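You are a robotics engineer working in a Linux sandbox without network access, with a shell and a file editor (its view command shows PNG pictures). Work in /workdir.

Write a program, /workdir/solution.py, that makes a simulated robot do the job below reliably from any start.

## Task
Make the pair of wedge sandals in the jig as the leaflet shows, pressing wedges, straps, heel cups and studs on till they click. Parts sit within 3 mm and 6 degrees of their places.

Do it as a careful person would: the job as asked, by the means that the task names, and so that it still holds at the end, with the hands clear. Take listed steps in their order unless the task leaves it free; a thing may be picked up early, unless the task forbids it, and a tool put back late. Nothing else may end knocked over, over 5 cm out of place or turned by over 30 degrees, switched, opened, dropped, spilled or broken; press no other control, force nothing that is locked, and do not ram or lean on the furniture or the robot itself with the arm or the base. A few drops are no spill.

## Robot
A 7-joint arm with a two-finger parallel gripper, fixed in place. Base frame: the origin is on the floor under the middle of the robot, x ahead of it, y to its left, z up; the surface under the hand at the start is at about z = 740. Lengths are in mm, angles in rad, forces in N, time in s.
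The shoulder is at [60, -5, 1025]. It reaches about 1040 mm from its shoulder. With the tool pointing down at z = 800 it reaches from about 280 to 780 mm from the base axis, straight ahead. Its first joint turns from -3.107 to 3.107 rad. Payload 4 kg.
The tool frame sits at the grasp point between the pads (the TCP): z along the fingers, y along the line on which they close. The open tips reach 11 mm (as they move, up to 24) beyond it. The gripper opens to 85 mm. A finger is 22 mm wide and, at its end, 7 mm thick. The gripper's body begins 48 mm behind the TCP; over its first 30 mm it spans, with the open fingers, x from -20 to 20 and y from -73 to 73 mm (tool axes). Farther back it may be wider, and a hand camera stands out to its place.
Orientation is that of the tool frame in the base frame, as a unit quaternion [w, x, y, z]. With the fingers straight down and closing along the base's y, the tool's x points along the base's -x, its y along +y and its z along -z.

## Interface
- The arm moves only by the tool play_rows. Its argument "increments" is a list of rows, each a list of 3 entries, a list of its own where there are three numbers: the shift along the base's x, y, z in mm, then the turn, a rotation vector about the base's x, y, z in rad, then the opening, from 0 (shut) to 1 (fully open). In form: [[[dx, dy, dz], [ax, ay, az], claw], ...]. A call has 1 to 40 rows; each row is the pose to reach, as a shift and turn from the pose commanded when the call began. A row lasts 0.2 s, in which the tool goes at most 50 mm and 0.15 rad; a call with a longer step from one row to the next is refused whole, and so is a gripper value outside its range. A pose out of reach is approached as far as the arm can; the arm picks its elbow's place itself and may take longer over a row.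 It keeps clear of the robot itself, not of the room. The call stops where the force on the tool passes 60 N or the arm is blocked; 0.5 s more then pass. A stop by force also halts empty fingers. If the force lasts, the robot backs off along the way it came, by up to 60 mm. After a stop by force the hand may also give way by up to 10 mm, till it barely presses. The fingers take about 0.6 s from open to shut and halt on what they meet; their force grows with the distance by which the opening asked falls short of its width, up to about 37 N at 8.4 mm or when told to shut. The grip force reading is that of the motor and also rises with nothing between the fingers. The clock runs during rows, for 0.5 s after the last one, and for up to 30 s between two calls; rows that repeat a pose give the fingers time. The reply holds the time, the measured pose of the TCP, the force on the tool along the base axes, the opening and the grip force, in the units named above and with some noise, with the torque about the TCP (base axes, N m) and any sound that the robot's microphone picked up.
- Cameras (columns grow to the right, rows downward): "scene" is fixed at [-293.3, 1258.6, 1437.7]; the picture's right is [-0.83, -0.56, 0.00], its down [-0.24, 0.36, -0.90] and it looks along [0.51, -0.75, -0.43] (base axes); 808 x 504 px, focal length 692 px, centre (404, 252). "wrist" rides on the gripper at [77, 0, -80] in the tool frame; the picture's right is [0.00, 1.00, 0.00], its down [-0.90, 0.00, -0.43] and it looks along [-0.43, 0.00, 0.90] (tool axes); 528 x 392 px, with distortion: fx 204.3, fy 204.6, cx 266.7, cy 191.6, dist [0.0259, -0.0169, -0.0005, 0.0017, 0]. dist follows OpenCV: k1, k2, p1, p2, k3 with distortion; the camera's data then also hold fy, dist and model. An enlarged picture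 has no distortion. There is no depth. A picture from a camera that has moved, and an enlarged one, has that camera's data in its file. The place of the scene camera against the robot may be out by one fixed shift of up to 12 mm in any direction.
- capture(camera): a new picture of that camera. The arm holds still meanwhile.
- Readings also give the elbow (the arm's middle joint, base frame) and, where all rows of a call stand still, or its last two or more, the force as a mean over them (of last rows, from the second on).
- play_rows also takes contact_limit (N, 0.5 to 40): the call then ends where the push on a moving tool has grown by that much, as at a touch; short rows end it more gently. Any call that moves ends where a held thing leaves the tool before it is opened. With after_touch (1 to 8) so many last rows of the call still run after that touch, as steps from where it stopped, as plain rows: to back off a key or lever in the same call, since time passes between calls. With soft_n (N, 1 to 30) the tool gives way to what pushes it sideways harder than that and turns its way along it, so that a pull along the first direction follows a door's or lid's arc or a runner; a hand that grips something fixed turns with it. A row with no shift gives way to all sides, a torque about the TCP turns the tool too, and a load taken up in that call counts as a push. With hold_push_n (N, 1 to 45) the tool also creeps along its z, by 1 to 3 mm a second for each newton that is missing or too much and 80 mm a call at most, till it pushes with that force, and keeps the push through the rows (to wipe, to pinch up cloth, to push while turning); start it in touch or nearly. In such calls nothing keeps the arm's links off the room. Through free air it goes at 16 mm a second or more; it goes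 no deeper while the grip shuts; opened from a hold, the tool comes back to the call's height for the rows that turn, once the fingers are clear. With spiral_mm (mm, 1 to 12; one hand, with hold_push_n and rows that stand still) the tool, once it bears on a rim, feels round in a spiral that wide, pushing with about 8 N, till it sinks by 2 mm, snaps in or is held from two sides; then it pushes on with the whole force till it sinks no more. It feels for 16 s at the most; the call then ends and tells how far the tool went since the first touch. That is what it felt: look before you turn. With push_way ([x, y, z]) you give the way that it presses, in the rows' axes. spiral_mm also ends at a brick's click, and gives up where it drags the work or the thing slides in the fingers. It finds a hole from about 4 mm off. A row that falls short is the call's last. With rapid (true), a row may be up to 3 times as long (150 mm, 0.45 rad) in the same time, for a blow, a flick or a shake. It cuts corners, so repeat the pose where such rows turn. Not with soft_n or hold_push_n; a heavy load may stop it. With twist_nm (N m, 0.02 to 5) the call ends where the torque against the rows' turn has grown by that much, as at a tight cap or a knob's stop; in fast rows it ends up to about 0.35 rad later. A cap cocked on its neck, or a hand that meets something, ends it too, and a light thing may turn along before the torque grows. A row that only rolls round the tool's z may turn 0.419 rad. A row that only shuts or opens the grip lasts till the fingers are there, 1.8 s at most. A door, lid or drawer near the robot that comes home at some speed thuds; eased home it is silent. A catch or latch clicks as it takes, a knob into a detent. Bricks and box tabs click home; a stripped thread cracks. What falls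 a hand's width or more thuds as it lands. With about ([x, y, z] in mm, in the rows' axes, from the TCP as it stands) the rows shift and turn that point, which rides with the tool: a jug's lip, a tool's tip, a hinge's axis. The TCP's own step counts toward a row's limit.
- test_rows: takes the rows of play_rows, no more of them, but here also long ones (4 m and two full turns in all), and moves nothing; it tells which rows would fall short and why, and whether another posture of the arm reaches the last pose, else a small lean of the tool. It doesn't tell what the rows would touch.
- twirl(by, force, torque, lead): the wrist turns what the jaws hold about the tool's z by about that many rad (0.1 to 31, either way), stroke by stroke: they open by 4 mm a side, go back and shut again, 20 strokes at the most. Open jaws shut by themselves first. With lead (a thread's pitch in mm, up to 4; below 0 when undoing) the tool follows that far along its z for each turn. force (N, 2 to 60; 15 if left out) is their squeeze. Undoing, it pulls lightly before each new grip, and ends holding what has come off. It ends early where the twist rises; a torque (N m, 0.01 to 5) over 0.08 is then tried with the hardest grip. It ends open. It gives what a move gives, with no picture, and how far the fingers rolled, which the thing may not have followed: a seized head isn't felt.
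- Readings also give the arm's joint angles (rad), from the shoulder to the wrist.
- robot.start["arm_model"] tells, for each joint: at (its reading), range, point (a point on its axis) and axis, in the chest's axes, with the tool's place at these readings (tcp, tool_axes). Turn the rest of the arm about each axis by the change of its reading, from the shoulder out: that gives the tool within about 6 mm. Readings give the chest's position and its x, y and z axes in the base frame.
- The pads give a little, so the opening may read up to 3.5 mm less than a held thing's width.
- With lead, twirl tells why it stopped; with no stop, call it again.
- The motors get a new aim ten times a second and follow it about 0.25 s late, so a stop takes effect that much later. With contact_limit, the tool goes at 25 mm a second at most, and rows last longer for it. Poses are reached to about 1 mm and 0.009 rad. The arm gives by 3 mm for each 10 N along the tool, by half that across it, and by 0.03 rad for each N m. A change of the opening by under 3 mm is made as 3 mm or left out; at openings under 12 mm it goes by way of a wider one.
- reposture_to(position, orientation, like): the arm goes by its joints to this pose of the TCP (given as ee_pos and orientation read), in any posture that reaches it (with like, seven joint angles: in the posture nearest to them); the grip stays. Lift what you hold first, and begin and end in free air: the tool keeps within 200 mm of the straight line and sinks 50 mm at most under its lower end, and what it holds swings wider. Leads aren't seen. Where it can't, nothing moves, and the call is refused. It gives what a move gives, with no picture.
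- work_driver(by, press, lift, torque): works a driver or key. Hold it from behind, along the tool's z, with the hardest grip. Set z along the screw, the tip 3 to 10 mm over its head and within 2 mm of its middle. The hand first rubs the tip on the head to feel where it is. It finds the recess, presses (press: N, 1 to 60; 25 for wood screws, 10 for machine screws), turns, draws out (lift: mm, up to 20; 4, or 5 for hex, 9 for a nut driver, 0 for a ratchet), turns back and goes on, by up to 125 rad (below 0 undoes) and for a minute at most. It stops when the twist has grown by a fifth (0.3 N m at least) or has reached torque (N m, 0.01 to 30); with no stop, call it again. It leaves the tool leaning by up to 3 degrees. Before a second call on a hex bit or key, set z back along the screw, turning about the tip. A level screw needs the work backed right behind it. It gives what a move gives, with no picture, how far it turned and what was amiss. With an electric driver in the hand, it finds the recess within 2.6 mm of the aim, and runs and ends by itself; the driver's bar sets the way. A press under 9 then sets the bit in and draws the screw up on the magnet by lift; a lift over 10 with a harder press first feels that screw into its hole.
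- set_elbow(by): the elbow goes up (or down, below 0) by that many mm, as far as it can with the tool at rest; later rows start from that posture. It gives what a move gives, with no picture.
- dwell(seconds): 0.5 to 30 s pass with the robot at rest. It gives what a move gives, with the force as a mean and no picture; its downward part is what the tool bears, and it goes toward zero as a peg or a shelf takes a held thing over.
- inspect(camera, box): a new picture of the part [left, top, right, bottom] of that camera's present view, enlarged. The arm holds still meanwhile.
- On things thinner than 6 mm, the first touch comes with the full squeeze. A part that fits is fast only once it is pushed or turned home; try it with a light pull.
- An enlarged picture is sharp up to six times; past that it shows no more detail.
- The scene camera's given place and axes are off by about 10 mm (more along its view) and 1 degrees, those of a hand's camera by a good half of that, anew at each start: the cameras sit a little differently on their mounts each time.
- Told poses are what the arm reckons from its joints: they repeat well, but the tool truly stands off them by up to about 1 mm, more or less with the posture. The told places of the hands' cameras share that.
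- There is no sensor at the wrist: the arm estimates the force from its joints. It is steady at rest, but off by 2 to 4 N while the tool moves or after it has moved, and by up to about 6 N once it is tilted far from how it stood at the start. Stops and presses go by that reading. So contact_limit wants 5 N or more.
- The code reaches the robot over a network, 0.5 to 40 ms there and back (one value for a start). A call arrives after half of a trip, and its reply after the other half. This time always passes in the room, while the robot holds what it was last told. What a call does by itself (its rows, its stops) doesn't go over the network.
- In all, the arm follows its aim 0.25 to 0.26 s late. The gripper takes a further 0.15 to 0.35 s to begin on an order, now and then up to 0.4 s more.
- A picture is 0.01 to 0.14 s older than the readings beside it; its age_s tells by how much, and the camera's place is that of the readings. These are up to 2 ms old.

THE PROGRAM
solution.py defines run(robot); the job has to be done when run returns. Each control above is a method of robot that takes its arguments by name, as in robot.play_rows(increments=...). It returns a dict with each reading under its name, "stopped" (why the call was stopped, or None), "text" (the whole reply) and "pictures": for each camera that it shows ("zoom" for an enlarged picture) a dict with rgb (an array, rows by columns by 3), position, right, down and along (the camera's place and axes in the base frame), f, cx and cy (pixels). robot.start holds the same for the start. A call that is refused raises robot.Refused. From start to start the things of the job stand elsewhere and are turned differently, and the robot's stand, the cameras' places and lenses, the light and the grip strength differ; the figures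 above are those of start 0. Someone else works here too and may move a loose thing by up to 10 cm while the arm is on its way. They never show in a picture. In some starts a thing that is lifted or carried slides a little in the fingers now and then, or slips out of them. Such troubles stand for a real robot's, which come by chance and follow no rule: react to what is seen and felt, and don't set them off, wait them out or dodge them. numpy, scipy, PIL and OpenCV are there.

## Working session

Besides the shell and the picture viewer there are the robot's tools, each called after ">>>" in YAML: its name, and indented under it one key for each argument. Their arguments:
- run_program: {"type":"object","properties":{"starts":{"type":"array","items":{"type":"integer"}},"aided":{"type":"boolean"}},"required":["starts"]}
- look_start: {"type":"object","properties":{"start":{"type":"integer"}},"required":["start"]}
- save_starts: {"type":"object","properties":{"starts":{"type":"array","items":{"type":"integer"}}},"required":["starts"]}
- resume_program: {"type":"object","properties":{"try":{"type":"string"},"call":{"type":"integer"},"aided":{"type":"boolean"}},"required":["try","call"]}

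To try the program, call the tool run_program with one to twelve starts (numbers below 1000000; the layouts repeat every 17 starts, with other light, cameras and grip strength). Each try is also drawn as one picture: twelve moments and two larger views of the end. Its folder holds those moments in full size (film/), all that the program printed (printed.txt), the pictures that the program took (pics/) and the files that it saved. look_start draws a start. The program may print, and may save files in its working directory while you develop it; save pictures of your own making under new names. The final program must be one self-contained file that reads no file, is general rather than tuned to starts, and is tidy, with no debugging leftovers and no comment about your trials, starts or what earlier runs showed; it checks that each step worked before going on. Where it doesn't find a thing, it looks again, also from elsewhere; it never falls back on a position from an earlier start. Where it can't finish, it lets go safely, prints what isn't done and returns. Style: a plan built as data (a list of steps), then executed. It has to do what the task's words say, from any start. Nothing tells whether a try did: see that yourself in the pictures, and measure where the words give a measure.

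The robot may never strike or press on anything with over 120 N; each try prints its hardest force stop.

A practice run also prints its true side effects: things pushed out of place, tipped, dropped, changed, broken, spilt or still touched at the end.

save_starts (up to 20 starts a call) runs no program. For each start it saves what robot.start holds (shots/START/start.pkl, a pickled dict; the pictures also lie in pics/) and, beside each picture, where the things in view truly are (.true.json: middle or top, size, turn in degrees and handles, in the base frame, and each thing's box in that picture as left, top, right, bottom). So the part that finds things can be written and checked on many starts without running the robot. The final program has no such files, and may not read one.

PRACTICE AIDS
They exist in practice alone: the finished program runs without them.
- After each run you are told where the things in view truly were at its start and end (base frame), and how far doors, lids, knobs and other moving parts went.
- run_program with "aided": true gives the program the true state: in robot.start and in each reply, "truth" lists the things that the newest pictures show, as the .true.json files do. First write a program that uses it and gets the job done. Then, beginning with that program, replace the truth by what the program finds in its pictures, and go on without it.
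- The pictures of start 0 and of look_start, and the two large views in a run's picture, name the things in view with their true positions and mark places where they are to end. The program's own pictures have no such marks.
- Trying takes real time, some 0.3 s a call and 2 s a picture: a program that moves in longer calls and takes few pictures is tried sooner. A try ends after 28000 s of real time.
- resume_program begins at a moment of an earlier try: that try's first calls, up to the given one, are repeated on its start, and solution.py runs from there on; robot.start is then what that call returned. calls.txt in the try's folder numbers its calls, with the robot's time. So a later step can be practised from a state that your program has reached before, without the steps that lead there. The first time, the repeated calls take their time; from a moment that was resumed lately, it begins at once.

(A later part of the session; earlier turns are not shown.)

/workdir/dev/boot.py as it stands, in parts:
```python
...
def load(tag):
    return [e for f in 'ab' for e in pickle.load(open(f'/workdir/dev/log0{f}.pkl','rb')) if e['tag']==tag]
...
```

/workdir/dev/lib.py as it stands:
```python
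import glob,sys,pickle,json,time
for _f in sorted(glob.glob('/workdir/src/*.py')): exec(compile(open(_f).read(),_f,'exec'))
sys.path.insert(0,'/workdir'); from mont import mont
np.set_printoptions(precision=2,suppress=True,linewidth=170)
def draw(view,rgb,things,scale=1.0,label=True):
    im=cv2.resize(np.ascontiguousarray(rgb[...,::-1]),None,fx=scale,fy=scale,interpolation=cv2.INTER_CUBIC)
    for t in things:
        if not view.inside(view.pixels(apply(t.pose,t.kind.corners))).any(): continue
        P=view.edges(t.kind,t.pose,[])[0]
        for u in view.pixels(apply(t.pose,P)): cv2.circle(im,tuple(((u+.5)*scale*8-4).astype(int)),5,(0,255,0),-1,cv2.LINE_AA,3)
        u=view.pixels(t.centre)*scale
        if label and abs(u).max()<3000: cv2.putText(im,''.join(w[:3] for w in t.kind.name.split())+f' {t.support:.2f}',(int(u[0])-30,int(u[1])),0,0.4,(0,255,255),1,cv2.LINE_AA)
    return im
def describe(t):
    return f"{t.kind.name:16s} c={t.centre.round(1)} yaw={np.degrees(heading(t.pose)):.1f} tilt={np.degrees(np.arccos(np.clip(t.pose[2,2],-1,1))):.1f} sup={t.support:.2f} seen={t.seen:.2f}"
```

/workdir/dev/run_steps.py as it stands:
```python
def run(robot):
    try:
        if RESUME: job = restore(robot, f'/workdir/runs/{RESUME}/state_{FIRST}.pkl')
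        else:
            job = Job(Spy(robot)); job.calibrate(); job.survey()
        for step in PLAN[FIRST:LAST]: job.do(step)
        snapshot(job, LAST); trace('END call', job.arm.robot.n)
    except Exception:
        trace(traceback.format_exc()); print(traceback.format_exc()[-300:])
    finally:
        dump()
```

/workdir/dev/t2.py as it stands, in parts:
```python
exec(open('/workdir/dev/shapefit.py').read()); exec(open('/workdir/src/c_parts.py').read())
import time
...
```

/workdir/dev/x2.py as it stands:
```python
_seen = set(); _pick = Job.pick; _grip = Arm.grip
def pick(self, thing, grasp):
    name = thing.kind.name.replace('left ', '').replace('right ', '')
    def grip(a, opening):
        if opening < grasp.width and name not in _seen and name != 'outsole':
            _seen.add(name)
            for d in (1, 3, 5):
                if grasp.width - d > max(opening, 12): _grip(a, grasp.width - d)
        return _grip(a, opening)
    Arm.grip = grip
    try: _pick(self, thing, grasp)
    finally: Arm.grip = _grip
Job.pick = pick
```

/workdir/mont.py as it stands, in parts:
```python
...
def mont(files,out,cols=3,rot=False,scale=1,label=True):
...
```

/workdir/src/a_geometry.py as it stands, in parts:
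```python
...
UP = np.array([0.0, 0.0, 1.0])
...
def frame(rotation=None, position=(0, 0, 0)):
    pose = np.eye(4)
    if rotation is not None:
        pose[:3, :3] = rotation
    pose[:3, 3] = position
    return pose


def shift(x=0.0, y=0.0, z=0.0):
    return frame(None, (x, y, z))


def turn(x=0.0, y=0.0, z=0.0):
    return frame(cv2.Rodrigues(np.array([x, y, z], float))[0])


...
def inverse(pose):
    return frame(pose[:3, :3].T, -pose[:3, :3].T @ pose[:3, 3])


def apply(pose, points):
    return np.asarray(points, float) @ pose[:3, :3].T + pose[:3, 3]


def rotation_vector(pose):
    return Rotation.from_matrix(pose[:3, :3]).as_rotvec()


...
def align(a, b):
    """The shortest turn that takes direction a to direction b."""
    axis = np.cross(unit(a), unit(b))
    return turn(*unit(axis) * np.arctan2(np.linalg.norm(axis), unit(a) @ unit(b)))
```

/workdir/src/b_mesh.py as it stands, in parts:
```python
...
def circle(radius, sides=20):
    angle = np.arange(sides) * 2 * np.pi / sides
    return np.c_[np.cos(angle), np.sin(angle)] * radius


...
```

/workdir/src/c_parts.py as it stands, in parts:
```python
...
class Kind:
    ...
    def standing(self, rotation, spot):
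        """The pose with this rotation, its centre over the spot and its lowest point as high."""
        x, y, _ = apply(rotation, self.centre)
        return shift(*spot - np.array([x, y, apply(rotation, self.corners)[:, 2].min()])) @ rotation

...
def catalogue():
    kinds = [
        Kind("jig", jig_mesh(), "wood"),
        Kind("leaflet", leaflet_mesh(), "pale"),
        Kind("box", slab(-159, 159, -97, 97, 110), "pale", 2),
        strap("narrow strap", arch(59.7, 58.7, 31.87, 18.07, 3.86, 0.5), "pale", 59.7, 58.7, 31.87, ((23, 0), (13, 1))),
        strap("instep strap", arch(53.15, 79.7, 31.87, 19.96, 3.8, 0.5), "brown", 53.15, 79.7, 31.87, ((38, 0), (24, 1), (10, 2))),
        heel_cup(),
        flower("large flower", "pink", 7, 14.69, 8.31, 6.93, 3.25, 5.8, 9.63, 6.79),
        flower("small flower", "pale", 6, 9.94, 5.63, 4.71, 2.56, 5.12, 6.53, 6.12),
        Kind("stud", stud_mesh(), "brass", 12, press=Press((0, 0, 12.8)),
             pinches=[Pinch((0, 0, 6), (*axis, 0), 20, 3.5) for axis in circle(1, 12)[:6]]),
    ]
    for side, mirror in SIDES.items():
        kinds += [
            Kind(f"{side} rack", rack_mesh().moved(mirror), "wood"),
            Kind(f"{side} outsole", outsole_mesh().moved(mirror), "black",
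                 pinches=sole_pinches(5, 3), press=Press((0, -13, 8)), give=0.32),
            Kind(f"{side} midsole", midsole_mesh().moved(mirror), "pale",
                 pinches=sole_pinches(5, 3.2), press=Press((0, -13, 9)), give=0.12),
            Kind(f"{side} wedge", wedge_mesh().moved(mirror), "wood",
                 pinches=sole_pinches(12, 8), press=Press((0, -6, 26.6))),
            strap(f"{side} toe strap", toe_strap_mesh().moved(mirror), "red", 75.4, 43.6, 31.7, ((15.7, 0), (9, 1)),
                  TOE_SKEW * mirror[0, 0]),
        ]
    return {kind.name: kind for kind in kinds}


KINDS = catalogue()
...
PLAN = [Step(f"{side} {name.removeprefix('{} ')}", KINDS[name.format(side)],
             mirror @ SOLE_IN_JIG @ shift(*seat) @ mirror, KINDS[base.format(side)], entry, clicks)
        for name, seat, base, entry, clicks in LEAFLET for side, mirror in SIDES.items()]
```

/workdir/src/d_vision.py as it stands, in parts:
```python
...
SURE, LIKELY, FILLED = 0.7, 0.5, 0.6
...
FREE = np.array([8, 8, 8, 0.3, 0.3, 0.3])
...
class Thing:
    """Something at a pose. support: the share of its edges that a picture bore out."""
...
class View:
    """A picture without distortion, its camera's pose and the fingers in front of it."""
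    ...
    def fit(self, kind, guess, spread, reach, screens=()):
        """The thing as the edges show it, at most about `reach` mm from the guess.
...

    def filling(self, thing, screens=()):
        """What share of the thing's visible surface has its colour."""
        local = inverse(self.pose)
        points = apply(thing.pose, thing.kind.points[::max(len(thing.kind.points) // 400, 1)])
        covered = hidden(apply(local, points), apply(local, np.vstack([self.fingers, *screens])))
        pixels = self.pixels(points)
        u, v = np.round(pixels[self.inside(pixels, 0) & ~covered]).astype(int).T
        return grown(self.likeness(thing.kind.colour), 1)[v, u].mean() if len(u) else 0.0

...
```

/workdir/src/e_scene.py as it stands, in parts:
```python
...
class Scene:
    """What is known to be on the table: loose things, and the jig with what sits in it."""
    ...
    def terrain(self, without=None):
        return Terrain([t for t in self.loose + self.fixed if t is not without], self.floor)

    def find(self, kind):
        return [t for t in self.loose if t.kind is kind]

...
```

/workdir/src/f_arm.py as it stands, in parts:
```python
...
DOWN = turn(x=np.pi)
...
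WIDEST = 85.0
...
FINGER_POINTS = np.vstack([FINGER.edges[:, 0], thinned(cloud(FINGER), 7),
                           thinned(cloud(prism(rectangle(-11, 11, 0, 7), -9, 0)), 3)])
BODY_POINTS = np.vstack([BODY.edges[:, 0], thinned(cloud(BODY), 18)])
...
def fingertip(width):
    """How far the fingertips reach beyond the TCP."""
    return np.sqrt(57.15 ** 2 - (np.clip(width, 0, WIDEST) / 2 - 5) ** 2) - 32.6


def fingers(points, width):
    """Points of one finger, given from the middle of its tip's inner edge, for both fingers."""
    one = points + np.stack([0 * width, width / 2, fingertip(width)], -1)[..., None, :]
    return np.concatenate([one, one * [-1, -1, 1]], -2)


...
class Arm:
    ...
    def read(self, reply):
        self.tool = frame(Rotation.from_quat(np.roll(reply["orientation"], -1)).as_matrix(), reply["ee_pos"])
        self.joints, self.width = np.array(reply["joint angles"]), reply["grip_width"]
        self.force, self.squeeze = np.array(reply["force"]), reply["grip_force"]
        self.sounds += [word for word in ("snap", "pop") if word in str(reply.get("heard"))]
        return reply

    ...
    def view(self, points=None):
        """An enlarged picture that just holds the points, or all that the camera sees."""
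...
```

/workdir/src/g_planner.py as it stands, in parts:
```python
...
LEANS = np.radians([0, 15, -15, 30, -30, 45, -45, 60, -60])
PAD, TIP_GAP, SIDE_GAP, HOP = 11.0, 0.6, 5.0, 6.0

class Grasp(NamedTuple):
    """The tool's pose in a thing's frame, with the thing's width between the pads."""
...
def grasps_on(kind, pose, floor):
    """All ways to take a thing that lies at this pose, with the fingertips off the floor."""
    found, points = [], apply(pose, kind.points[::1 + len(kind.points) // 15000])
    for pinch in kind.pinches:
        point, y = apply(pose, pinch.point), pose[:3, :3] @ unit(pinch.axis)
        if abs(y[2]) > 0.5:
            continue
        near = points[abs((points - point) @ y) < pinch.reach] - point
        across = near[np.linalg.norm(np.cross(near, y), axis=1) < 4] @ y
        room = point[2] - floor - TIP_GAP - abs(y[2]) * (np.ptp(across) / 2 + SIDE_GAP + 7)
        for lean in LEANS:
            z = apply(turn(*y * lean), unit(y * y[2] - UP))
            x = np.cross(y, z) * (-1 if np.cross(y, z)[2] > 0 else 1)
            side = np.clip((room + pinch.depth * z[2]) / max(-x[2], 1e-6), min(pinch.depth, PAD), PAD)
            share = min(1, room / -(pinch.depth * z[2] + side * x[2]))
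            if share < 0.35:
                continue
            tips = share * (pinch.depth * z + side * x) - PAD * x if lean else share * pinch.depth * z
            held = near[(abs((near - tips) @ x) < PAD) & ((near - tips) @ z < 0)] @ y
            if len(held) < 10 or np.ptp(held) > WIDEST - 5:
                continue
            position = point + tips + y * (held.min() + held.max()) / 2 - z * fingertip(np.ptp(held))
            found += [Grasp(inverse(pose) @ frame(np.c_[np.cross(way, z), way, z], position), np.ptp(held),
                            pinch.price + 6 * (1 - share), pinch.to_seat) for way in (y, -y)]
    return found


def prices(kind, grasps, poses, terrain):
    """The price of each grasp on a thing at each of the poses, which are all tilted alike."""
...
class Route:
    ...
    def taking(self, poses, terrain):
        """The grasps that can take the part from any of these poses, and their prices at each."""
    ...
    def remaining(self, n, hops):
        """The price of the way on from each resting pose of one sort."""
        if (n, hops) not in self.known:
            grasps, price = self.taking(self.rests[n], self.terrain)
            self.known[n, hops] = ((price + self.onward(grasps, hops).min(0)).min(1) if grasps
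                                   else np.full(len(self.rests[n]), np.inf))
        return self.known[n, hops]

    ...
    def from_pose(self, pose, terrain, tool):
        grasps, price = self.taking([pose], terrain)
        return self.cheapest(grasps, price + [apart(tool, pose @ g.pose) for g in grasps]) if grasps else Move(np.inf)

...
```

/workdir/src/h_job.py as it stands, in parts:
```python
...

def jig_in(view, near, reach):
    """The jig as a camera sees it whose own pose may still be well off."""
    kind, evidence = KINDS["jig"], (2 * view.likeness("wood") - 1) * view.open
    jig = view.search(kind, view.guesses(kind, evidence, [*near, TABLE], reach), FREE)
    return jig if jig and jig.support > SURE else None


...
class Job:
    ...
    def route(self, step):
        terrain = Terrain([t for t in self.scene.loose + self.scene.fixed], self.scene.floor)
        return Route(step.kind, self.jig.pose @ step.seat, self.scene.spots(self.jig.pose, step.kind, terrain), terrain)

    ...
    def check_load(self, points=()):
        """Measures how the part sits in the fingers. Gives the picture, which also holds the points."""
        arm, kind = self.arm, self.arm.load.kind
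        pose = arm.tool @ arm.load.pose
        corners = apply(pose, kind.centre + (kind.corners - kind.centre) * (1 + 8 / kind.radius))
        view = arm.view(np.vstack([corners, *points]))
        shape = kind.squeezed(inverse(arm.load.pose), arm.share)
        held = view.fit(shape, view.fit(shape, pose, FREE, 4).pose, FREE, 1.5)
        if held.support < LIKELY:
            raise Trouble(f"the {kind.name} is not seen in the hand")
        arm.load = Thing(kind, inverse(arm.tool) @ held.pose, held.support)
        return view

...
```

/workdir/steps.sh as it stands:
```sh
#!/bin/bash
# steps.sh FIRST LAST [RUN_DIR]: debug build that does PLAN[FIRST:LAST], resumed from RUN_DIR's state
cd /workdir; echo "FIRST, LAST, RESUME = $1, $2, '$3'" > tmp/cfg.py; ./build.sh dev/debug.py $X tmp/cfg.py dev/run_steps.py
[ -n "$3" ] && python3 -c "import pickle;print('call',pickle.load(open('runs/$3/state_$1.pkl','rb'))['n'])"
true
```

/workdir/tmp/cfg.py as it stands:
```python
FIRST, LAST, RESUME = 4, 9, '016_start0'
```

View /workdir/tmp/a.png

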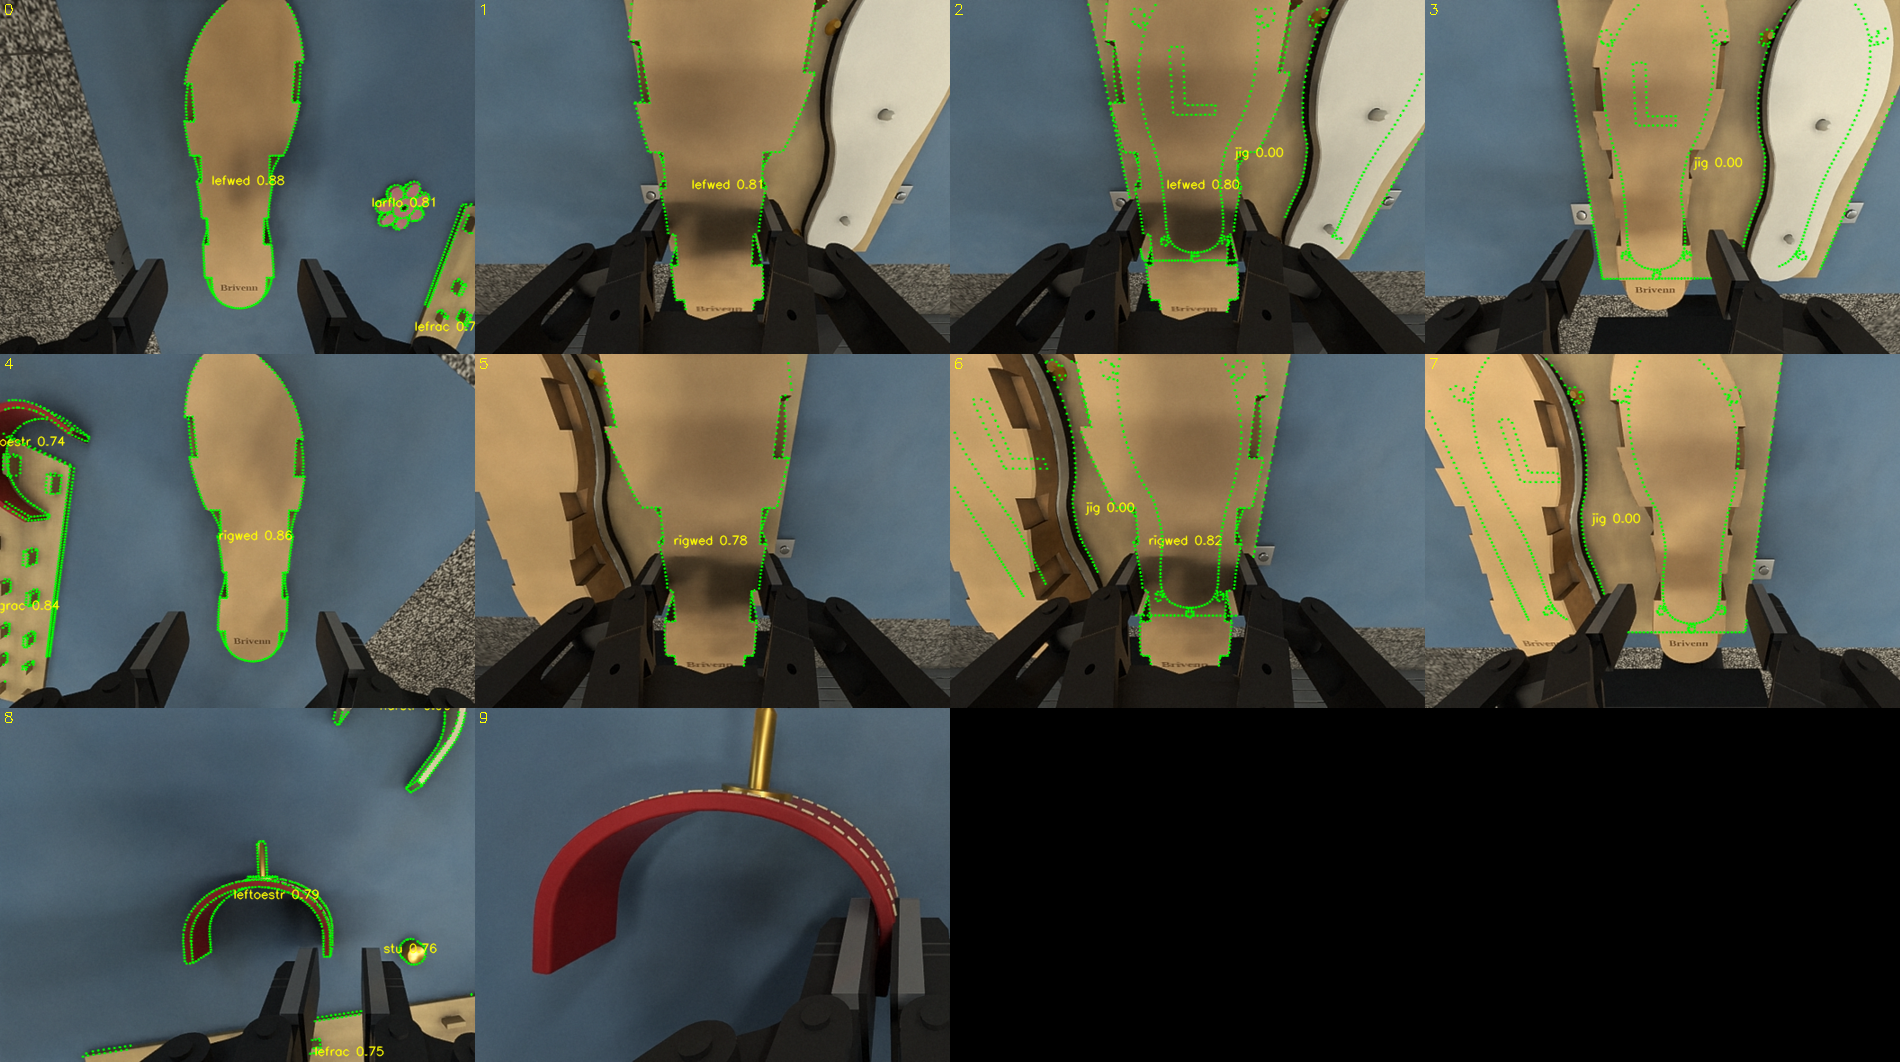

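```bash
cd /workdir; cat > dev/t11.py <<'E'
exec(open('/workdir/dev/lib.py').read())
L=pickle.load(open('runs/018_start0/log.pkl','rb'))
e=L[9]; v=View(e['pic'],e['tool']@e['mount'],e['fingers'].astype(float),e['blue'])
k=KINDS['left toe strap']; p0=[p for n,p,s in L[8]['fits'] if n==k.name][0]
tool0=L[8]['tool'].copy(); tool0[:3,3]=[706.8,364.8,768.2]
g=e['tool']@inverse(tool0)@p0
ts=[Thing(k,g)]
for reaches in ((4,1.5),(8,3,1.5),(14,6,2)):
    p=g
    for r in reaches: t=v.fit(k,p,FREE,r); p=t.pose
    d=inverse(e['tool'])@p@inverse(g)@e['tool']
    print(reaches,t.support,d[:3,3],np.degrees(rotation_vector(d))); ts.append(t)
mont([draw(v,e['pic']['rgb'],[t]) for t in ts],'tmp/a.png',4)
E
python3 dev/t11.py
```

```text
(4, 1.5) 0.14858247615565573 [ 1.49  0.85 -0.8 ] [ 1.38 -3.61  0.94]
(8, 3, 1.5) 0.17658463894365783 [0.03 0.75 2.99] [ 4.15 -2.36  5.58]
(14, 6, 2) 0.4404608937681265 [ 2.42 -1.16  0.63] [ 0.3  -7.37  7.7 ]
```

View /workdir/tmp/a.png

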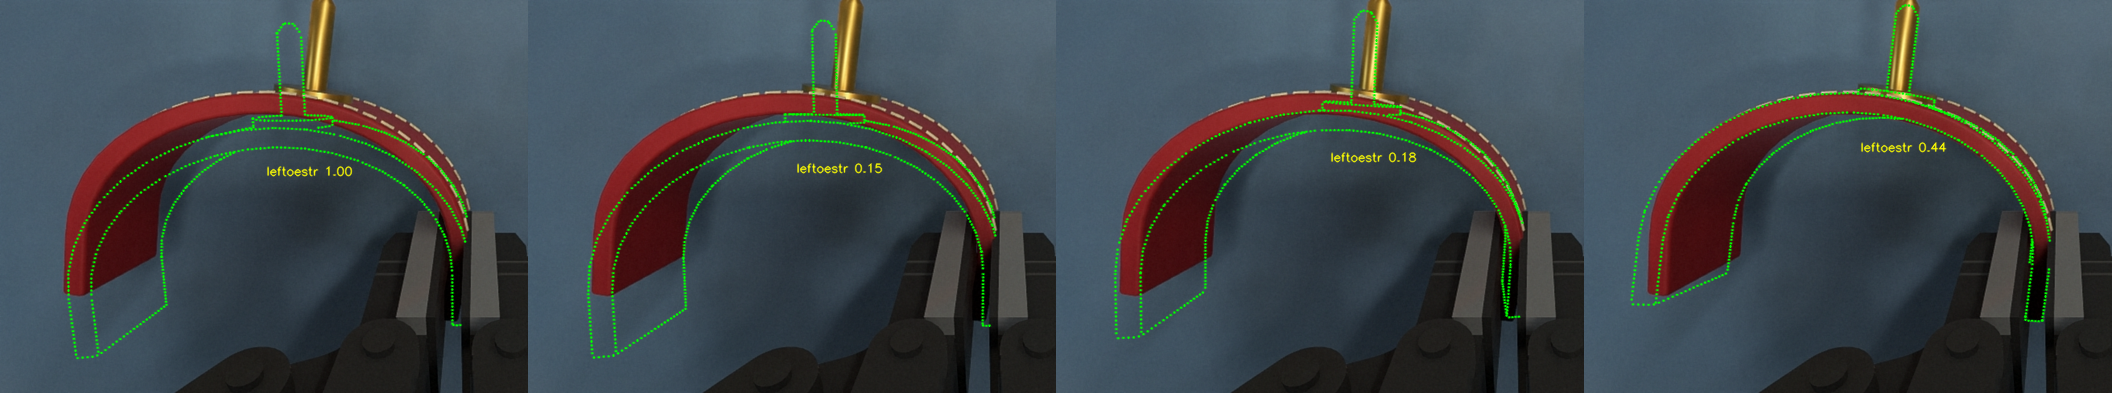

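```bash
cd /workdir; cat > dev/ed.py <<'E'
def sub(path, a, b, n=1):
    path = '/workdir/' + path
    s=open(path).read(); assert a in s, (path,a); open(path,'w').write(s.replace(a,b,n))
def span(path, a, b, new):
    path = '/workdir/' + path
    s=open(path).read(); i=s.index(a); j=s.index(b,i+1) if b else len(s); open(path,'w').write(s[:i]+new+s[j:])
E
python3 - <<'E'
exec(open('dev/ed.py').read())
sub('src/g_planner.py','''            held = near[(abs((near - tips) @ x) < PAD) & ((near - tips) @ z < 0)] @ y
            if len(held) < 10 or np.ptp(held) > WIDEST - 5:
                continue
            position = point + tips + y * (held.min() + held.max()) / 2 - z * fingertip(np.ptp(held))
            found += [Grasp(inverse(pose) @ frame(np.c_[np.cross(way, z), way, z], position), np.ptp(held),
                            pinch.price + 6 * (1 - share), pinch.to_seat) for way in (y, -y)]
''','''            held = near[(abs((near - tips) @ x) < PAD) & ((near - tips) @ z < 0)] - tips
            if len(held) < 10 or np.ptp(held @ y) > WIDEST - 5:
                continue
            ways = np.outer(np.cos(SWIVELS), y) + np.outer(np.sin(SWIVELS), x)
            closing = ways[np.argmin(np.ptp(held @ ways.T, axis=0) + 6 * abs(SWIVELS))]
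            held = held @ closing
            position = point + tips + closing * (held.min() + held.max()) / 2 - z * fingertip(np.ptp(held))
            found += [Grasp(inverse(pose) @ frame(np.c_[np.cross(way, z), way, z], position), np.ptp(held),
                            pinch.price + 6 * (1 - share), pinch.to_seat) for way in (closing, -closing)]
''')
sub('src/g_planner.py','''PAD, TIP_GAP''','''SWIVELS = np.linspace(-0.3, 0.3, 21)
PAD, TIP_GAP''')
sub('src/d_vision.py','''    def filling(self''','''    def follow(self, kind, guess, others, screens=()):
        """Fits a thing that may be turned in any way near the guess or, failing that, near other poses."""
        def refined(pose, reach):
            return self.fit(kind, self.fit(kind, pose, FREE, reach, screens).pose, FREE, 1.5, screens)

        best = refined(guess, 4)
        if best.support < SURE:
            rough = sorted((self.fit(kind, pose, FREE, 6, screens) for pose in others), key=lambda t: -t.support)
            best = max([best] + [refined(t.pose, 3) for t in rough[:4]], key=lambda t: t.support * t.seen ** 0.2)
        return best

    def filling(self''')
sub('src/h_job.py','''        held = view.fit(shape, view.fit(shape, pose, FREE, 4).pose, FREE, 1.5)
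''','''        pads = arm.tool @ shift(z=fingertip(arm.width) - 6)
        held = view.follow(shape, pose, [pads @ slide @ inverse(pads) @ pose for slide in SLIDES])
''')
sub('src/h_job.py','''

def jig_in(''','''SLIDES = [shift(z=z) @ turn(y=y) @ turn(z=swivel)
          for z in (0, 6) for y in np.linspace(-0.52, 0.52, 9) for swivel in (-0.14, 0, 0.14)]


def jig_in(''')
E
cat >> dev/t11.py <<'E'
pads=e['tool']@shift(z=fingertip(5.6)-6); t0=time.time()
t=v.follow(k,g,[pads@s@inverse(pads)@g for s in SLIDES]); d=inverse(pads)@t.pose@inverse(g)@pads
print(time.time()-t0,t.support,t.seen,d[:3,3],np.degrees(rotation_vector(d)))
E
python3 dev/t11.py; X=dev/x2.py ./steps.sh 6 9 018_start0
```

```text
(4, 1.5) 0.14858247615565573 [ 1.49  0.85 -0.8 ] [ 1.38 -3.61  0.94]
(8, 3, 1.5) 0.17658463894365783 [0.03 0.75 2.99] [ 4.15 -2.36  5.58]
(14, 6, 2) 0.4404608937681265 [ 2.42 -1.16  0.63] [ 0.3  -7.37  7.7 ]
1.6065406799316406 0.7585247270274219 0.9288079470198676 [ 1.13 -0.78  0.21] [-3.17 -0.24  8.29]
1649 solution.py
call 149
```

>>> resume_program:
  try: "018_start0"
  call: 149

```text
start 0: the program ran to its end; ended at 260 s after 0 calls; force stops 0; side effects: none; picture: runs/019_start0/film.png
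truly, at the start (base frame, mm): left outsole middle [442.0, 235.0, 752.0], turned -87.0 degrees; left midsole middle [435.0, 347.0, 744.0], turned -90.0 degrees; large flower middle [543.0, 509.0, 743.0], turned 34.0 degrees; small flower middle [720.0, 226.0, 743.0], turned -126.0 degrees; right outsole middle [436.0, -130.0, 752.0], turned 104.0 degrees; right midsole middle [450.0, -259.0, 744.0], turned -90.0 degrees; large flower middle [713.0, -3.0, 743.0], turned -88.0 degrees; small flower middle [708.0, 84.0, 743.0], turned 117.0 degrees; left cork wedge middle [404.0, 539.0, 758.0], turned -3.0 degrees; left toe strap middle [735.0, 395.0, 751.0], turned 86.0 degrees; narrow strap middle [833.0, 304.0, 749.0], turned 48.0 degrees; instep strap middle [643.0, 205.0, 754.0], turned 47.0 degrees; heel cup middle [612.0, 141.0, 761.0], turned -38.0 degrees; flower stud middle [691.0, 305.0, 746.0], turned -173.0 degrees; right cork wedge middle [457.0, -438.0, 758.0], turned -151.0 degrees; right toe strap middle [629.0, -414.0, 755.0], turned 78.0 degrees
truly, at the end (base frame, mm): left outsole middle [459.0, 108.0, 762.0], turned -90.0 degrees; left midsole middle [458.0, 108.0, 762.0], turned -90.0 degrees; large flower middle [543.0, 509.0, 743.0], turned 34.0 degrees; small flower middle [720.0, 226.0, 743.0], turned -126.0 degrees; right outsole middle [459.0, -8.0, 762.0], turned -90.0 degrees; right midsole middle [459.0, -8.0, 762.0], turned -90.0 degrees; large flower middle [713.0, -3.0, 743.0], turned -88.0 degrees; small flower middle [708.0, 84.0, 743.0], turned 117.0 degrees; left cork wedge middle [459.0, 108.0, 785.0], turned -90.0 degrees; left toe strap middle [735.0, 395.0, 751.0], turned 86.0 degrees; narrow strap middle [833.0,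 304.0, 749.0], turned 48.0 degrees; instep strap middle [643.0, 205.0, 754.0], turned 47.0 degrees; heel cup middle [612.0, 141.0, 761.0], turned -38.0 degrees; flower stud middle [691.0, 305.0, 746.0], turned -173.0 degrees; right cork wedge middle [459.0, -8.0, 785.0], turned -90.0 degrees; right toe strap middle [629.0, -414.0, 755.0], turned 78.0 degrees
  r = f(self, *a, **k)
  File "solution.py", line 1529, in do
    thing, grasp = self.approach(route)
                   ~~~~~~~~~~~~~^^^^^^^
  File "solution.py", line 1391, in approach
    raise Trouble(f"the {route.kind.name} can't be taken")
<run_path>.Trouble: the left toe strap can't be taken
```

```bash
cd /workdir; cat >> dev/lib.py <<'E'
def state(path):
    d=pickle.load(open(glob.glob(path)[0],'rb')); s=Scene(); s.floor=d['floor']
    s.loose=[Thing(KINDS[n],*r) for n,*r in d['loose']]; s.fixed=[Thing(KINDS[n],p) for n,p in d['fixed']]
    j=Job.__new__(Job); j.scene=s; j.jig=s.fixed[0]; return j
def topmap(terrain, marks=(), path='/workdir/tmp/a.png', scale=1.0):
    h=terrain.heights[1]; im=cv2.applyColorMap((np.sqrt(((h-terrain.floor)/120).clip(0,1))*255).astype(np.uint8),cv2.COLORMAP_JET)
    for m in marks:
        c=(np.array(m[:2])-terrain.origin).astype(int); cv2.circle(im,(int(c[1]),int(c[0])),6,(255,255,255),2)
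    im=np.ascontiguousarray(im[::-1,::-1]); im=cv2.resize(im,None,fx=scale,fy=scale)
    if path: cv2.imwrite(path,im)
    return im
E
cat > dev/t12.py <<'E'
exec(open('/workdir/dev/lib.py').read())
j=state('runs/018_start0/state_6.pkl'); s=j.scene
np.set_printoptions(precision=0)
for i in (6,8,10):
    step=PLAN[i]; t0=time.time(); r=j.route(step)
    spots=s.spots(j.jig.pose,step.kind,r.terrain); print(step.title,spots)
    for n in range(len(r.rests)):
        for h in (0,1): print(n,h,r.remaining(n,h))
    for t in s.find(step.kind):
        g,p=r.taking([t.pose],s.terrain(t)); m=r.from_pose(t.pose,s.terrain(t),shift(400,0,900)@DOWN); print(describe(t),len(g),m.price)
    print(time.time()-t0)
topmap(r.terrain,spots)
E
python3 dev/t12.py
```

```text
left toe strap [array([398., 380., 740.]), array([ 398., -440.,  740.])]
0 0 [0. 0. 0. 0. 0. 0. 0. 0. 0. 0. 0. 0. 0. 0. 0. 0. 0. 0. 0. 0. 0. 0. 0. 0.]
0 1 [0. 0. 0. 0. 0. 0. 0. 0. 0. 0. 0. 0. 0. 0. 0. 0. 0. 0. 0. 0. 0. 0. 0. 0.]
1 0 [inf inf inf inf inf inf inf inf inf inf inf inf inf inf inf inf inf inf inf inf inf inf inf inf]
1 1 [inf inf inf inf inf inf inf inf inf inf inf inf inf inf inf inf inf inf inf inf inf inf inf inf]
2 0 [inf inf inf inf inf inf inf inf inf inf inf inf inf inf inf inf inf inf inf inf inf inf inf inf]
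2 1 [inf 14. 16. inf inf inf inf inf inf inf inf inf inf inf inf 16. inf inf inf inf inf 14. 14. inf]
left toe strap   c=[735. 395. 751.] yaw=85.9 tilt=90.0 sup=0.76 seen=1.00 21 inf
4.074743747711182
left narrow strap [array([398., 400., 740.]), array([ 398., -440.,  740.])]
0 0 [0. 0. 0. 0. 0. 0. 0. 0. 0. 0. 0. 0. 0. 0. 0. 0. 0. 0. 0. 0. 0. 0. 0. 0.]
0 1 [0. 0. 0. 0. 0. 0. 0. 0. 0. 0. 0. 0. 0. 0. 0. 0. 0. 0. 0. 0. 0. 0. 0. 0.]
1 0 [inf inf inf inf inf inf inf inf inf inf inf inf inf inf inf inf inf inf inf inf inf inf inf inf]
1 1 [10. 10. 10. 10. 10. 10. 10. 10. 10. 10. inf inf 10. 12. 10. 10. 10. 10. 10. inf 12. 10. 10. 10.]
2 0 [inf inf inf inf inf inf inf inf inf inf inf inf inf inf inf inf inf inf inf inf inf inf inf inf]
2 1 [10. 10. 10. 10. 10. 10. 10. 10. 10. 10. inf inf 10. 12. 10. 10. 10. 10. 10. inf 12. 10. 10. 10.]
narrow strap     c=[631.   4. 749.] yaw=-53.6 tilt=90.0 sup=0.91 seen=1.00 103 18.066024300981734
narrow strap     c=[832. 304. 749.] yaw=48.3 tilt=90.0 sup=0.90 seen=1.00 12 21.770527663805186
narrow strap     c=[888. 216. 769.] yaw=174.1 tilt=5.4 sup=0.85 seen=0.62 0 inf
7.562728643417358
left instep strap [array([398., 380., 740.]), array([ 398., -440.,  740.])]
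0 0 [0. 0. 0. 0. 0. 0. 0. 0. 0. 0. 0. 0. 0. 0. 0. 0. 0. 0. 0. 0. 0. 0. 0. 0.]
0 1 [0. 0. 0. 0. 0. 0. 0. 0. 0. 0. 0. 0. 0. 0. 0. 0. 0. 0. 0. 0. 0. 0. 0. 0.]
1 0 [inf inf inf inf inf inf inf inf inf inf inf inf inf inf inf inf inf inf inf inf inf inf inf inf]
1 1 [ 9.  9.  9.  9.  9.  9.  9.  9.  9.  9. inf inf  9. 10. 10.  9.  9.  9.  9. inf 11.  9.  9.  9.]
2 0 [inf inf inf inf inf inf inf inf inf inf inf inf inf inf inf inf inf inf inf inf inf inf inf inf]
2 1 [ 9.  9.  9.  9.  9.  9.  9.  9.  9.  9. inf inf  9. 10. 10.  9.  9.  9.  9. inf 11.  9.  9.  9.]
instep strap     c=[643. 205. 754.] yaw=47.1 tilt=98.1 sup=0.82 seen=1.00 163 12.960270959318542
instep strap     c=[ 714. -132.  750.] yaw=-85.9 tilt=90.0 sup=0.83 seen=1.00 107 14.659614584369649
8.982433557510376
```

View /workdir/tmp/a.png

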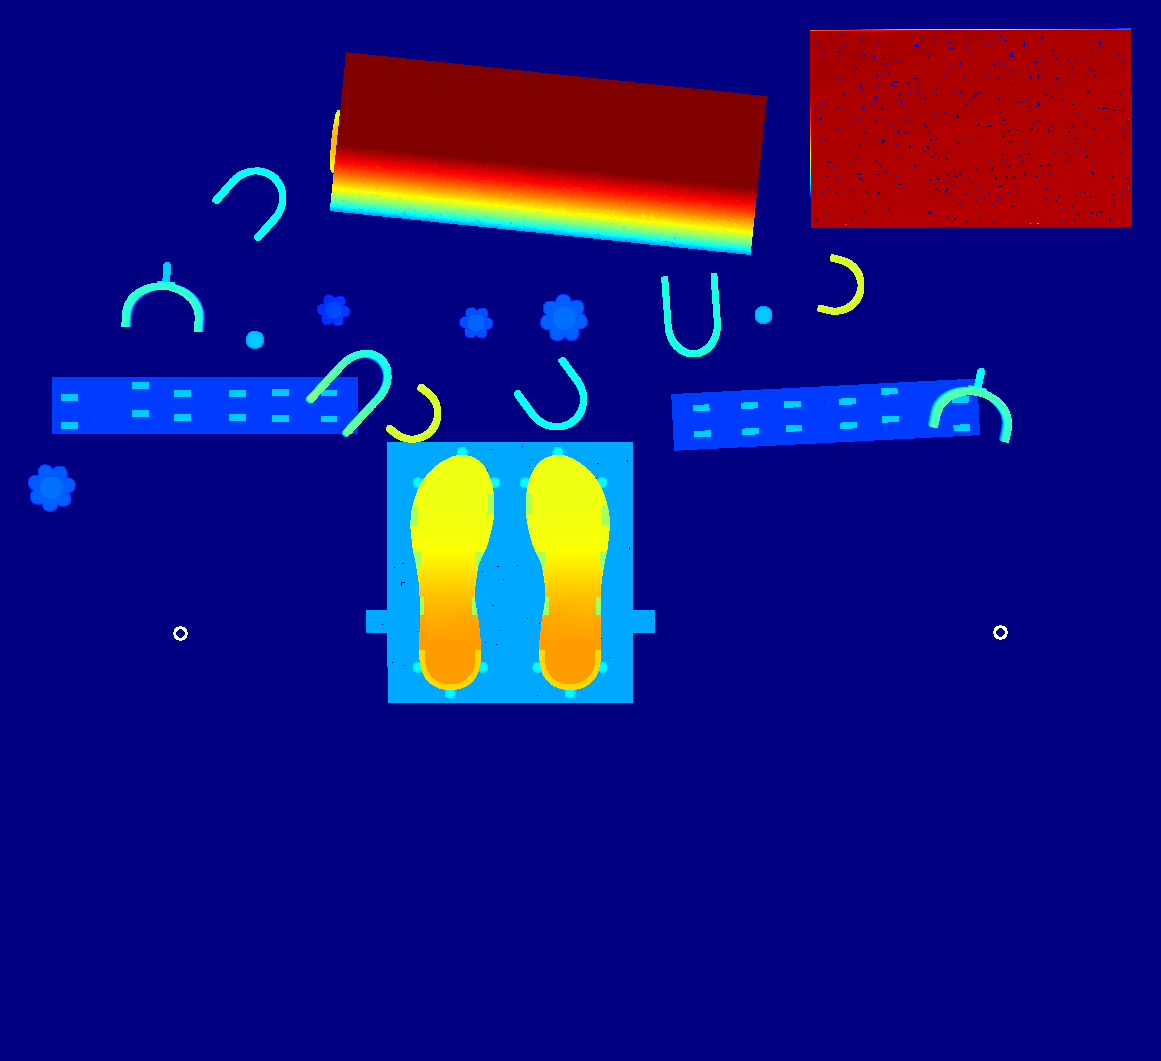

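```bash
cd /workdir; cat > dev/t13.py <<'E'
exec(open('/workdir/dev/lib.py').read())
j=state('runs/018_start0/state_6.pkl'); s=j.scene
np.set_printoptions(precision=1)
for i in (6,8):
  step=PLAN[i]; r=j.route(step); k=step.kind
  for n in (1,2):
    pose=r.rests[n][0]; G=[g for g in grasps_on(k,pose,s.floor) if g.to_seat]
    P=prices(k,G,r.rests[n],r.terrain); Q=prices(k,G,r.rests[0],r.terrain)
    for g,p,q in list(zip(G,P.T,Q.T))[::2]:
        t=pose@g.pose; tipsO=apply(t,fingers(FINGER_POINTS,g.opening))[:,2].min()-s.floor; tipsS=apply(t,fingers(FINGER_POINTS,g.width))[:,2].min()-s.floor
        u=r.rests[0][0]@g.pose
        print(k.name[:8],n,'lean %.0f/%.0f'%(np.degrees(np.arccos(-t[2,2])),np.degrees(np.arccos(-u[2,2]))),'w %.1f pr %.1f'%(g.width,g.price),'tips %.1f %.1f body %.1f'%(tipsO,tipsS,apply(t,BODY_POINTS)[:,2].min()-s.floor),'stand tips %.1f'%(apply(u,fingers(FINGER_POINTS,g.width))[:,2].min()-s.floor),np.isfinite(p).sum(),np.isfinite(q).sum())
E
python3 dev/t13.py
```

```text
left toe 1 lean 10/90 w 75.4 pr 3.1 tips 4.3 1.4 body 63.8 stand tips -4.3 20 0
left toe 1 lean 18/75 w 75.4 pr 3.7 tips 4.2 1.4 body 59.3 stand tips -4.4 18 0
left toe 1 lean 18/105 w 72.7 pr 3.7 tips 1.0 -1.3 body 56.5 stand tips -30.4 0 0
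left toe 1 lean 31/60 w 75.4 pr 3.9 tips 3.8 1.4 body 50.6 stand tips -2.8 15 0
left toe 1 lean 31/120 w 72.9 pr 3.9 tips -2.8 -4.4 body 33.2 stand tips -42.8 0 0
left toe 1 lean 60/30 w 73.6 pr 3.9 tips -9.2 -9.0 body 3.4 stand tips -1.7 0 0
left toe 1 lean 60/150 w 73.2 pr 3.9 tips -9.4 -9.2 body -25.8 stand tips -55.4 0 0
left toe 1 lean 10/90 w 75.4 pr 4.1 tips 4.3 1.4 body 63.8 stand tips -11.0 20 0
left toe 1 lean 18/75 w 75.4 pr 4.7 tips 4.2 1.4 body 59.3 stand tips -11.1 18 0
left toe 1 lean 18/105 w 75.4 pr 4.7 tips 4.2 1.4 body 56.8 stand tips -17.9 20 0
left toe 1 lean 31/60 w 75.4 pr 4.9 tips 3.8 1.4 body 50.6 stand tips -9.5 15 0
left toe 1 lean 31/120 w 75.4 pr 4.9 tips 3.8 1.4 body 29.3 stand tips -32.3 18 0
left toe 1 lean 60/30 w 75.4 pr 4.9 tips 2.5 1.4 body 5.1 stand tips -2.5 5 0
left toe 1 lean 60/150 w 75.4 pr 4.9 tips 2.5 1.4 body -28.5 stand tips -52.1 0 0
left toe 2 lean 10/90 w 75.4 pr 3.1 tips 4.3 1.4 body 63.8 stand tips -4.3 20 0
left toe 2 lean 18/105 w 72.8 pr 3.7 tips 1.0 -1.3 body 56.5 stand tips -30.4 0 0
left toe 2 lean 18/75 w 75.4 pr 3.7 tips 4.2 1.4 body 56.8 stand tips -4.4 20 0
left toe 2 lean 31/120 w 72.9 pr 3.9 tips -2.8 -4.4 body 43.4 stand tips -42.8 0 0
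left toe 2 lean 31/60 w 75.4 pr 3.9 tips 3.8 1.4 body 29.3 stand tips -2.8 20 0
left toe 2 lean 60/150 w 73.2 pr 3.9 tips -9.4 -9.2 body 3.2 stand tips -55.4 0 0
left toe 2 lean 60/30 w 75.4 pr 3.9 tips 2.5 1.4 body -28.5 stand tips 4.2 0 16
left toe 2 lean 10/90 w 75.4 pr 4.1 tips 4.3 1.4 body 63.8 stand tips -11.0 20 0
left toe 2 lean 18/105 w 75.4 pr 4.7 tips 4.2 1.4 body 59.3 stand tips -17.9 16 0
left toe 2 lean 18/75 w 75.4 pr 4.7 tips 4.2 1.4 body 56.8 stand tips -11.1 20 0
left toe 2 lean 31/120 w 75.4 pr 4.9 tips 3.8 1.4 body 50.6 stand tips -32.3 13 0
left toe 2 lean 31/60 w 75.4 pr 4.9 tips 3.8 1.4 body 29.3 stand tips -9.5 20 0
left toe 2 lean 60/150 w 75.4 pr 4.9 tips 2.5 1.4 body 5.1 stand tips -52.1 5 0
left toe 2 lean 60/30 w 75.4 pr 4.9 tips 2.5 1.4 body -28.5 stand tips -2.5 0 0
narrow s 1 lean 0/90 w 59.7 pr 0.0 tips 7.8 5.0 body 75.9 stand tips 3.0 20 0
narrow s 1 lean 15/75 w 59.7 pr 0.0 tips 5.0 2.3 body 68.4 stand tips 11.3 20 0
narrow s 1 lean 15/105 w 59.7 pr 0.0 tips 5.0 2.3 body 58.7 stand tips -12.4 22 0
narrow s 1 lean 30/60 w 59.7 pr 0.0 tips 3.0 0.6 body 51.1 stand tips 10.6 17 0
narrow s 1 lean 30/120 w 59.7 pr 0.0 tips 3.0 0.6 body 28.6 stand tips -24.4 19 0
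narrow s 1 lean 45/45 w 59.7 pr 0.0 tips 2.5 0.6 body 28.1 stand tips 10.2 10 13
narrow s 1 lean 45/135 w 59.7 pr 0.0 tips 2.5 0.6 body -1.6 stand tips -32.8 0 0
narrow s 1 lean 60/30 w 59.7 pr 0.0 tips 2.0 0.6 body 3.2 stand tips 12.3 0 19
narrow s 1 lean 60/150 w 59.7 pr 0.0 tips 2.0 0.6 body -31.7 stand tips -38.9 0 0
narrow s 1 lean 0/90 w 59.7 pr 1.0 tips 7.8 5.0 body 75.9 stand tips -7.0 20 0
narrow s 1 lean 15/75 w 59.7 pr 1.0 tips 5.0 2.3 body 68.4 stand tips 1.3 20 0
narrow s 1 lean 15/105 w 59.7 pr 1.0 tips 5.0 2.3 body 58.7 stand tips -22.4 22 0
narrow s 1 lean 30/60 w 59.7 pr 1.0 tips 3.0 0.6 body 51.1 stand tips 0.6 17 0
narrow s 1 lean 30/120 w 59.7 pr 1.0 tips 3.0 0.6 body 28.6 stand tips -34.4 18 0
narrow s 1 lean 45/45 w 59.7 pr 1.0 tips 2.5 0.6 body 28.1 stand tips 0.2 11 0
narrow s 1 lean 45/135 w 59.7 pr 1.0 tips 2.5 0.6 body -1.6 stand tips -42.8 0 0
narrow s 1 lean 60/30 w 59.7 pr 1.0 tips 2.0 0.6 body 3.2 stand tips 2.3 0 20
narrow s 1 lean 60/150 w 59.7 pr 1.0 tips 2.0 0.6 body -31.7 stand tips -48.9 0 0
narrow s 2 lean 0/90 w 59.7 pr 0.0 tips 7.8 5.0 body 75.9 stand tips 3.0 20 0
narrow s 2 lean 15/105 w 59.7 pr 0.0 tips 5.0 2.3 body 68.4 stand tips -12.4 20 0
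narrow s 2 lean 15/75 w 59.7 pr 0.0 tips 5.0 2.3 body 58.7 stand tips 11.3 22 0
narrow s 2 lean 30/120 w 59.7 pr 0.0 tips 3.0 0.6 body 51.1 stand tips -24.4 16 0
narrow s 2 lean 30/60 w 59.7 pr 0.0 tips 3.0 0.6 body 28.6 stand tips 10.6 21 6
narrow s 2 lean 45/135 w 59.7 pr 0.0 tips 2.5 0.6 body 28.1 stand tips -32.8 10 0
narrow s 2 lean 45/45 w 59.7 pr 0.0 tips 2.5 0.6 body -1.6 stand tips 10.2 0 10
narrow s 2 lean 60/150 w 59.7 pr 0.0 tips 2.0 0.6 body 3.2 stand tips -38.9 0 0
narrow s 2 lean 60/30 w 59.7 pr 0.0 tips 2.0 0.6 body -31.7 stand tips 12.3 0 17
narrow s 2 lean 0/90 w 59.7 pr 1.0 tips 7.8 5.0 body 75.9 stand tips -7.0 20 0
narrow s 2 lean 15/105 w 59.7 pr 1.0 tips 5.0 2.3 body 68.4 stand tips -22.4 20 0
narrow s 2 lean 15/75 w 59.7 pr 1.0 tips 5.0 2.3 body 58.7 stand tips 1.3 22 0
narrow s 2 lean 30/120 w 59.7 pr 1.0 tips 3.0 0.6 body 51.1 stand tips -34.4 16 0
narrow s 2 lean 30/60 w 59.7 pr 1.0 tips 3.0 0.6 body 28.6 stand tips 0.6 21 0
narrow s 2 lean 45/135 w 59.7 pr 1.0 tips 2.5 0.6 body 28.1 stand tips -42.8 9 0
narrow s 2 lean 45/45 w 59.7 pr 1.0 tips 2.5 0.6 body -1.6 stand tips 0.2 0 10
narrow s 2 lean 60/150 w 59.7 pr 1.0 tips 2.0 0.6 body 3.2 stand tips -48.9 0 0
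narrow s 2 lean 60/30 w 59.7 pr 1.0 tips 2.0 0.6 body -31.7 stand tips 2.3 0 17
```

```bash
cd /workdir; python3 - <<'E'
exec(open('dev/ed.py').read())
sub('src/g_planner.py','''            closing = ways[np.argmin(np.ptp(held @ ways.T, axis=0) + 6 * abs(SWIVELS))]
''','''            closing = ways[np.argmin(np.ptp(held @ ways.T, axis=0) + 6 * abs(SWIVELS))] if np.ptp(across) < 8 else y
''')
sub('src/g_planner.py','if share < 0.35:','if share < 0.25:')
sub('src/c_parts.py','((15.7, 0), (9, 1))','((15.3, 0), (18, 0.5))')
E
python3 dev/t13.py | grep "toe.*45/45"; python3 dev/t12.py | head -9;  X=dev/x2.py ./steps.sh 6 9 018_start0
```

```text
left toe strap [array([398., 380., 740.]), array([ 398., -440.,  740.])]
0 0 [0. 0. 0. 0. 0. 0. 0. 0. 0. 0. 0. 0. 0. 0. 0. 0. 0. 0. 0. 0. 0. 0. 0. 0.]
0 1 [0. 0. 0. 0. 0. 0. 0. 0. 0. 0. 0. 0. 0. 0. 0. 0. 0. 0. 0. 0. 0. 0. 0. 0.]
1 0 [inf inf inf inf inf inf inf inf inf inf inf inf inf inf inf inf inf inf inf inf inf inf inf inf]
1 1 [inf 14. 16. inf inf inf inf inf inf inf inf inf inf inf inf 16. inf inf inf inf inf 14. 14. inf]
2 0 [inf inf inf inf inf inf inf inf inf inf inf inf inf inf inf inf inf inf inf inf inf inf inf inf]
2 1 [inf 14. 16. inf inf inf inf inf inf inf inf inf inf inf inf 16. inf inf inf inf inf 14. 14. inf]
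left toe strap   c=[735. 395. 751.] yaw=85.9 tilt=90.0 sup=0.76 seen=1.00 27 24.739820510645526
3.9388680458068848
1649 solution.py
call 149
```

```bash
cd /workdir; python3 dev/t13.py | grep "toe.*/45"; python3 - <<'E'
exec(open('/workdir/dev/lib.py').read())
k=KINDS['left toe strap']; pose=k.standing(align(k.downs[1],-UP),np.zeros(3)); print(pose, apply(pose,k.pinches[0].point))
E
```

```text
left toe 1 lean 46/45 w 75.4 pr 4.0 tips 3.2 1.4 body 28.6 stand tips -0.3 8 0
left toe 1 lean 46/45 w 75.3 pr 4.4 tips 3.2 1.4 body 28.6 stand tips 2.4 8 0
left toe 2 lean 46/45 w 75.4 pr 4.0 tips 3.2 1.4 body 0.2 stand tips -0.3 0 0
left toe 2 lean 46/45 w 75.3 pr 4.4 tips 3.2 1.4 body 0.2 stand tips 2.4 0 10
[[ 0.97  0.17  0.17 -5.41]
 [ 0.17  0.03 -0.99 31.64]
 [-0.17  0.99  0.   10.87]
 [ 0.    0.    0.    1.  ]] [-2.83 16.56 10.87]
```

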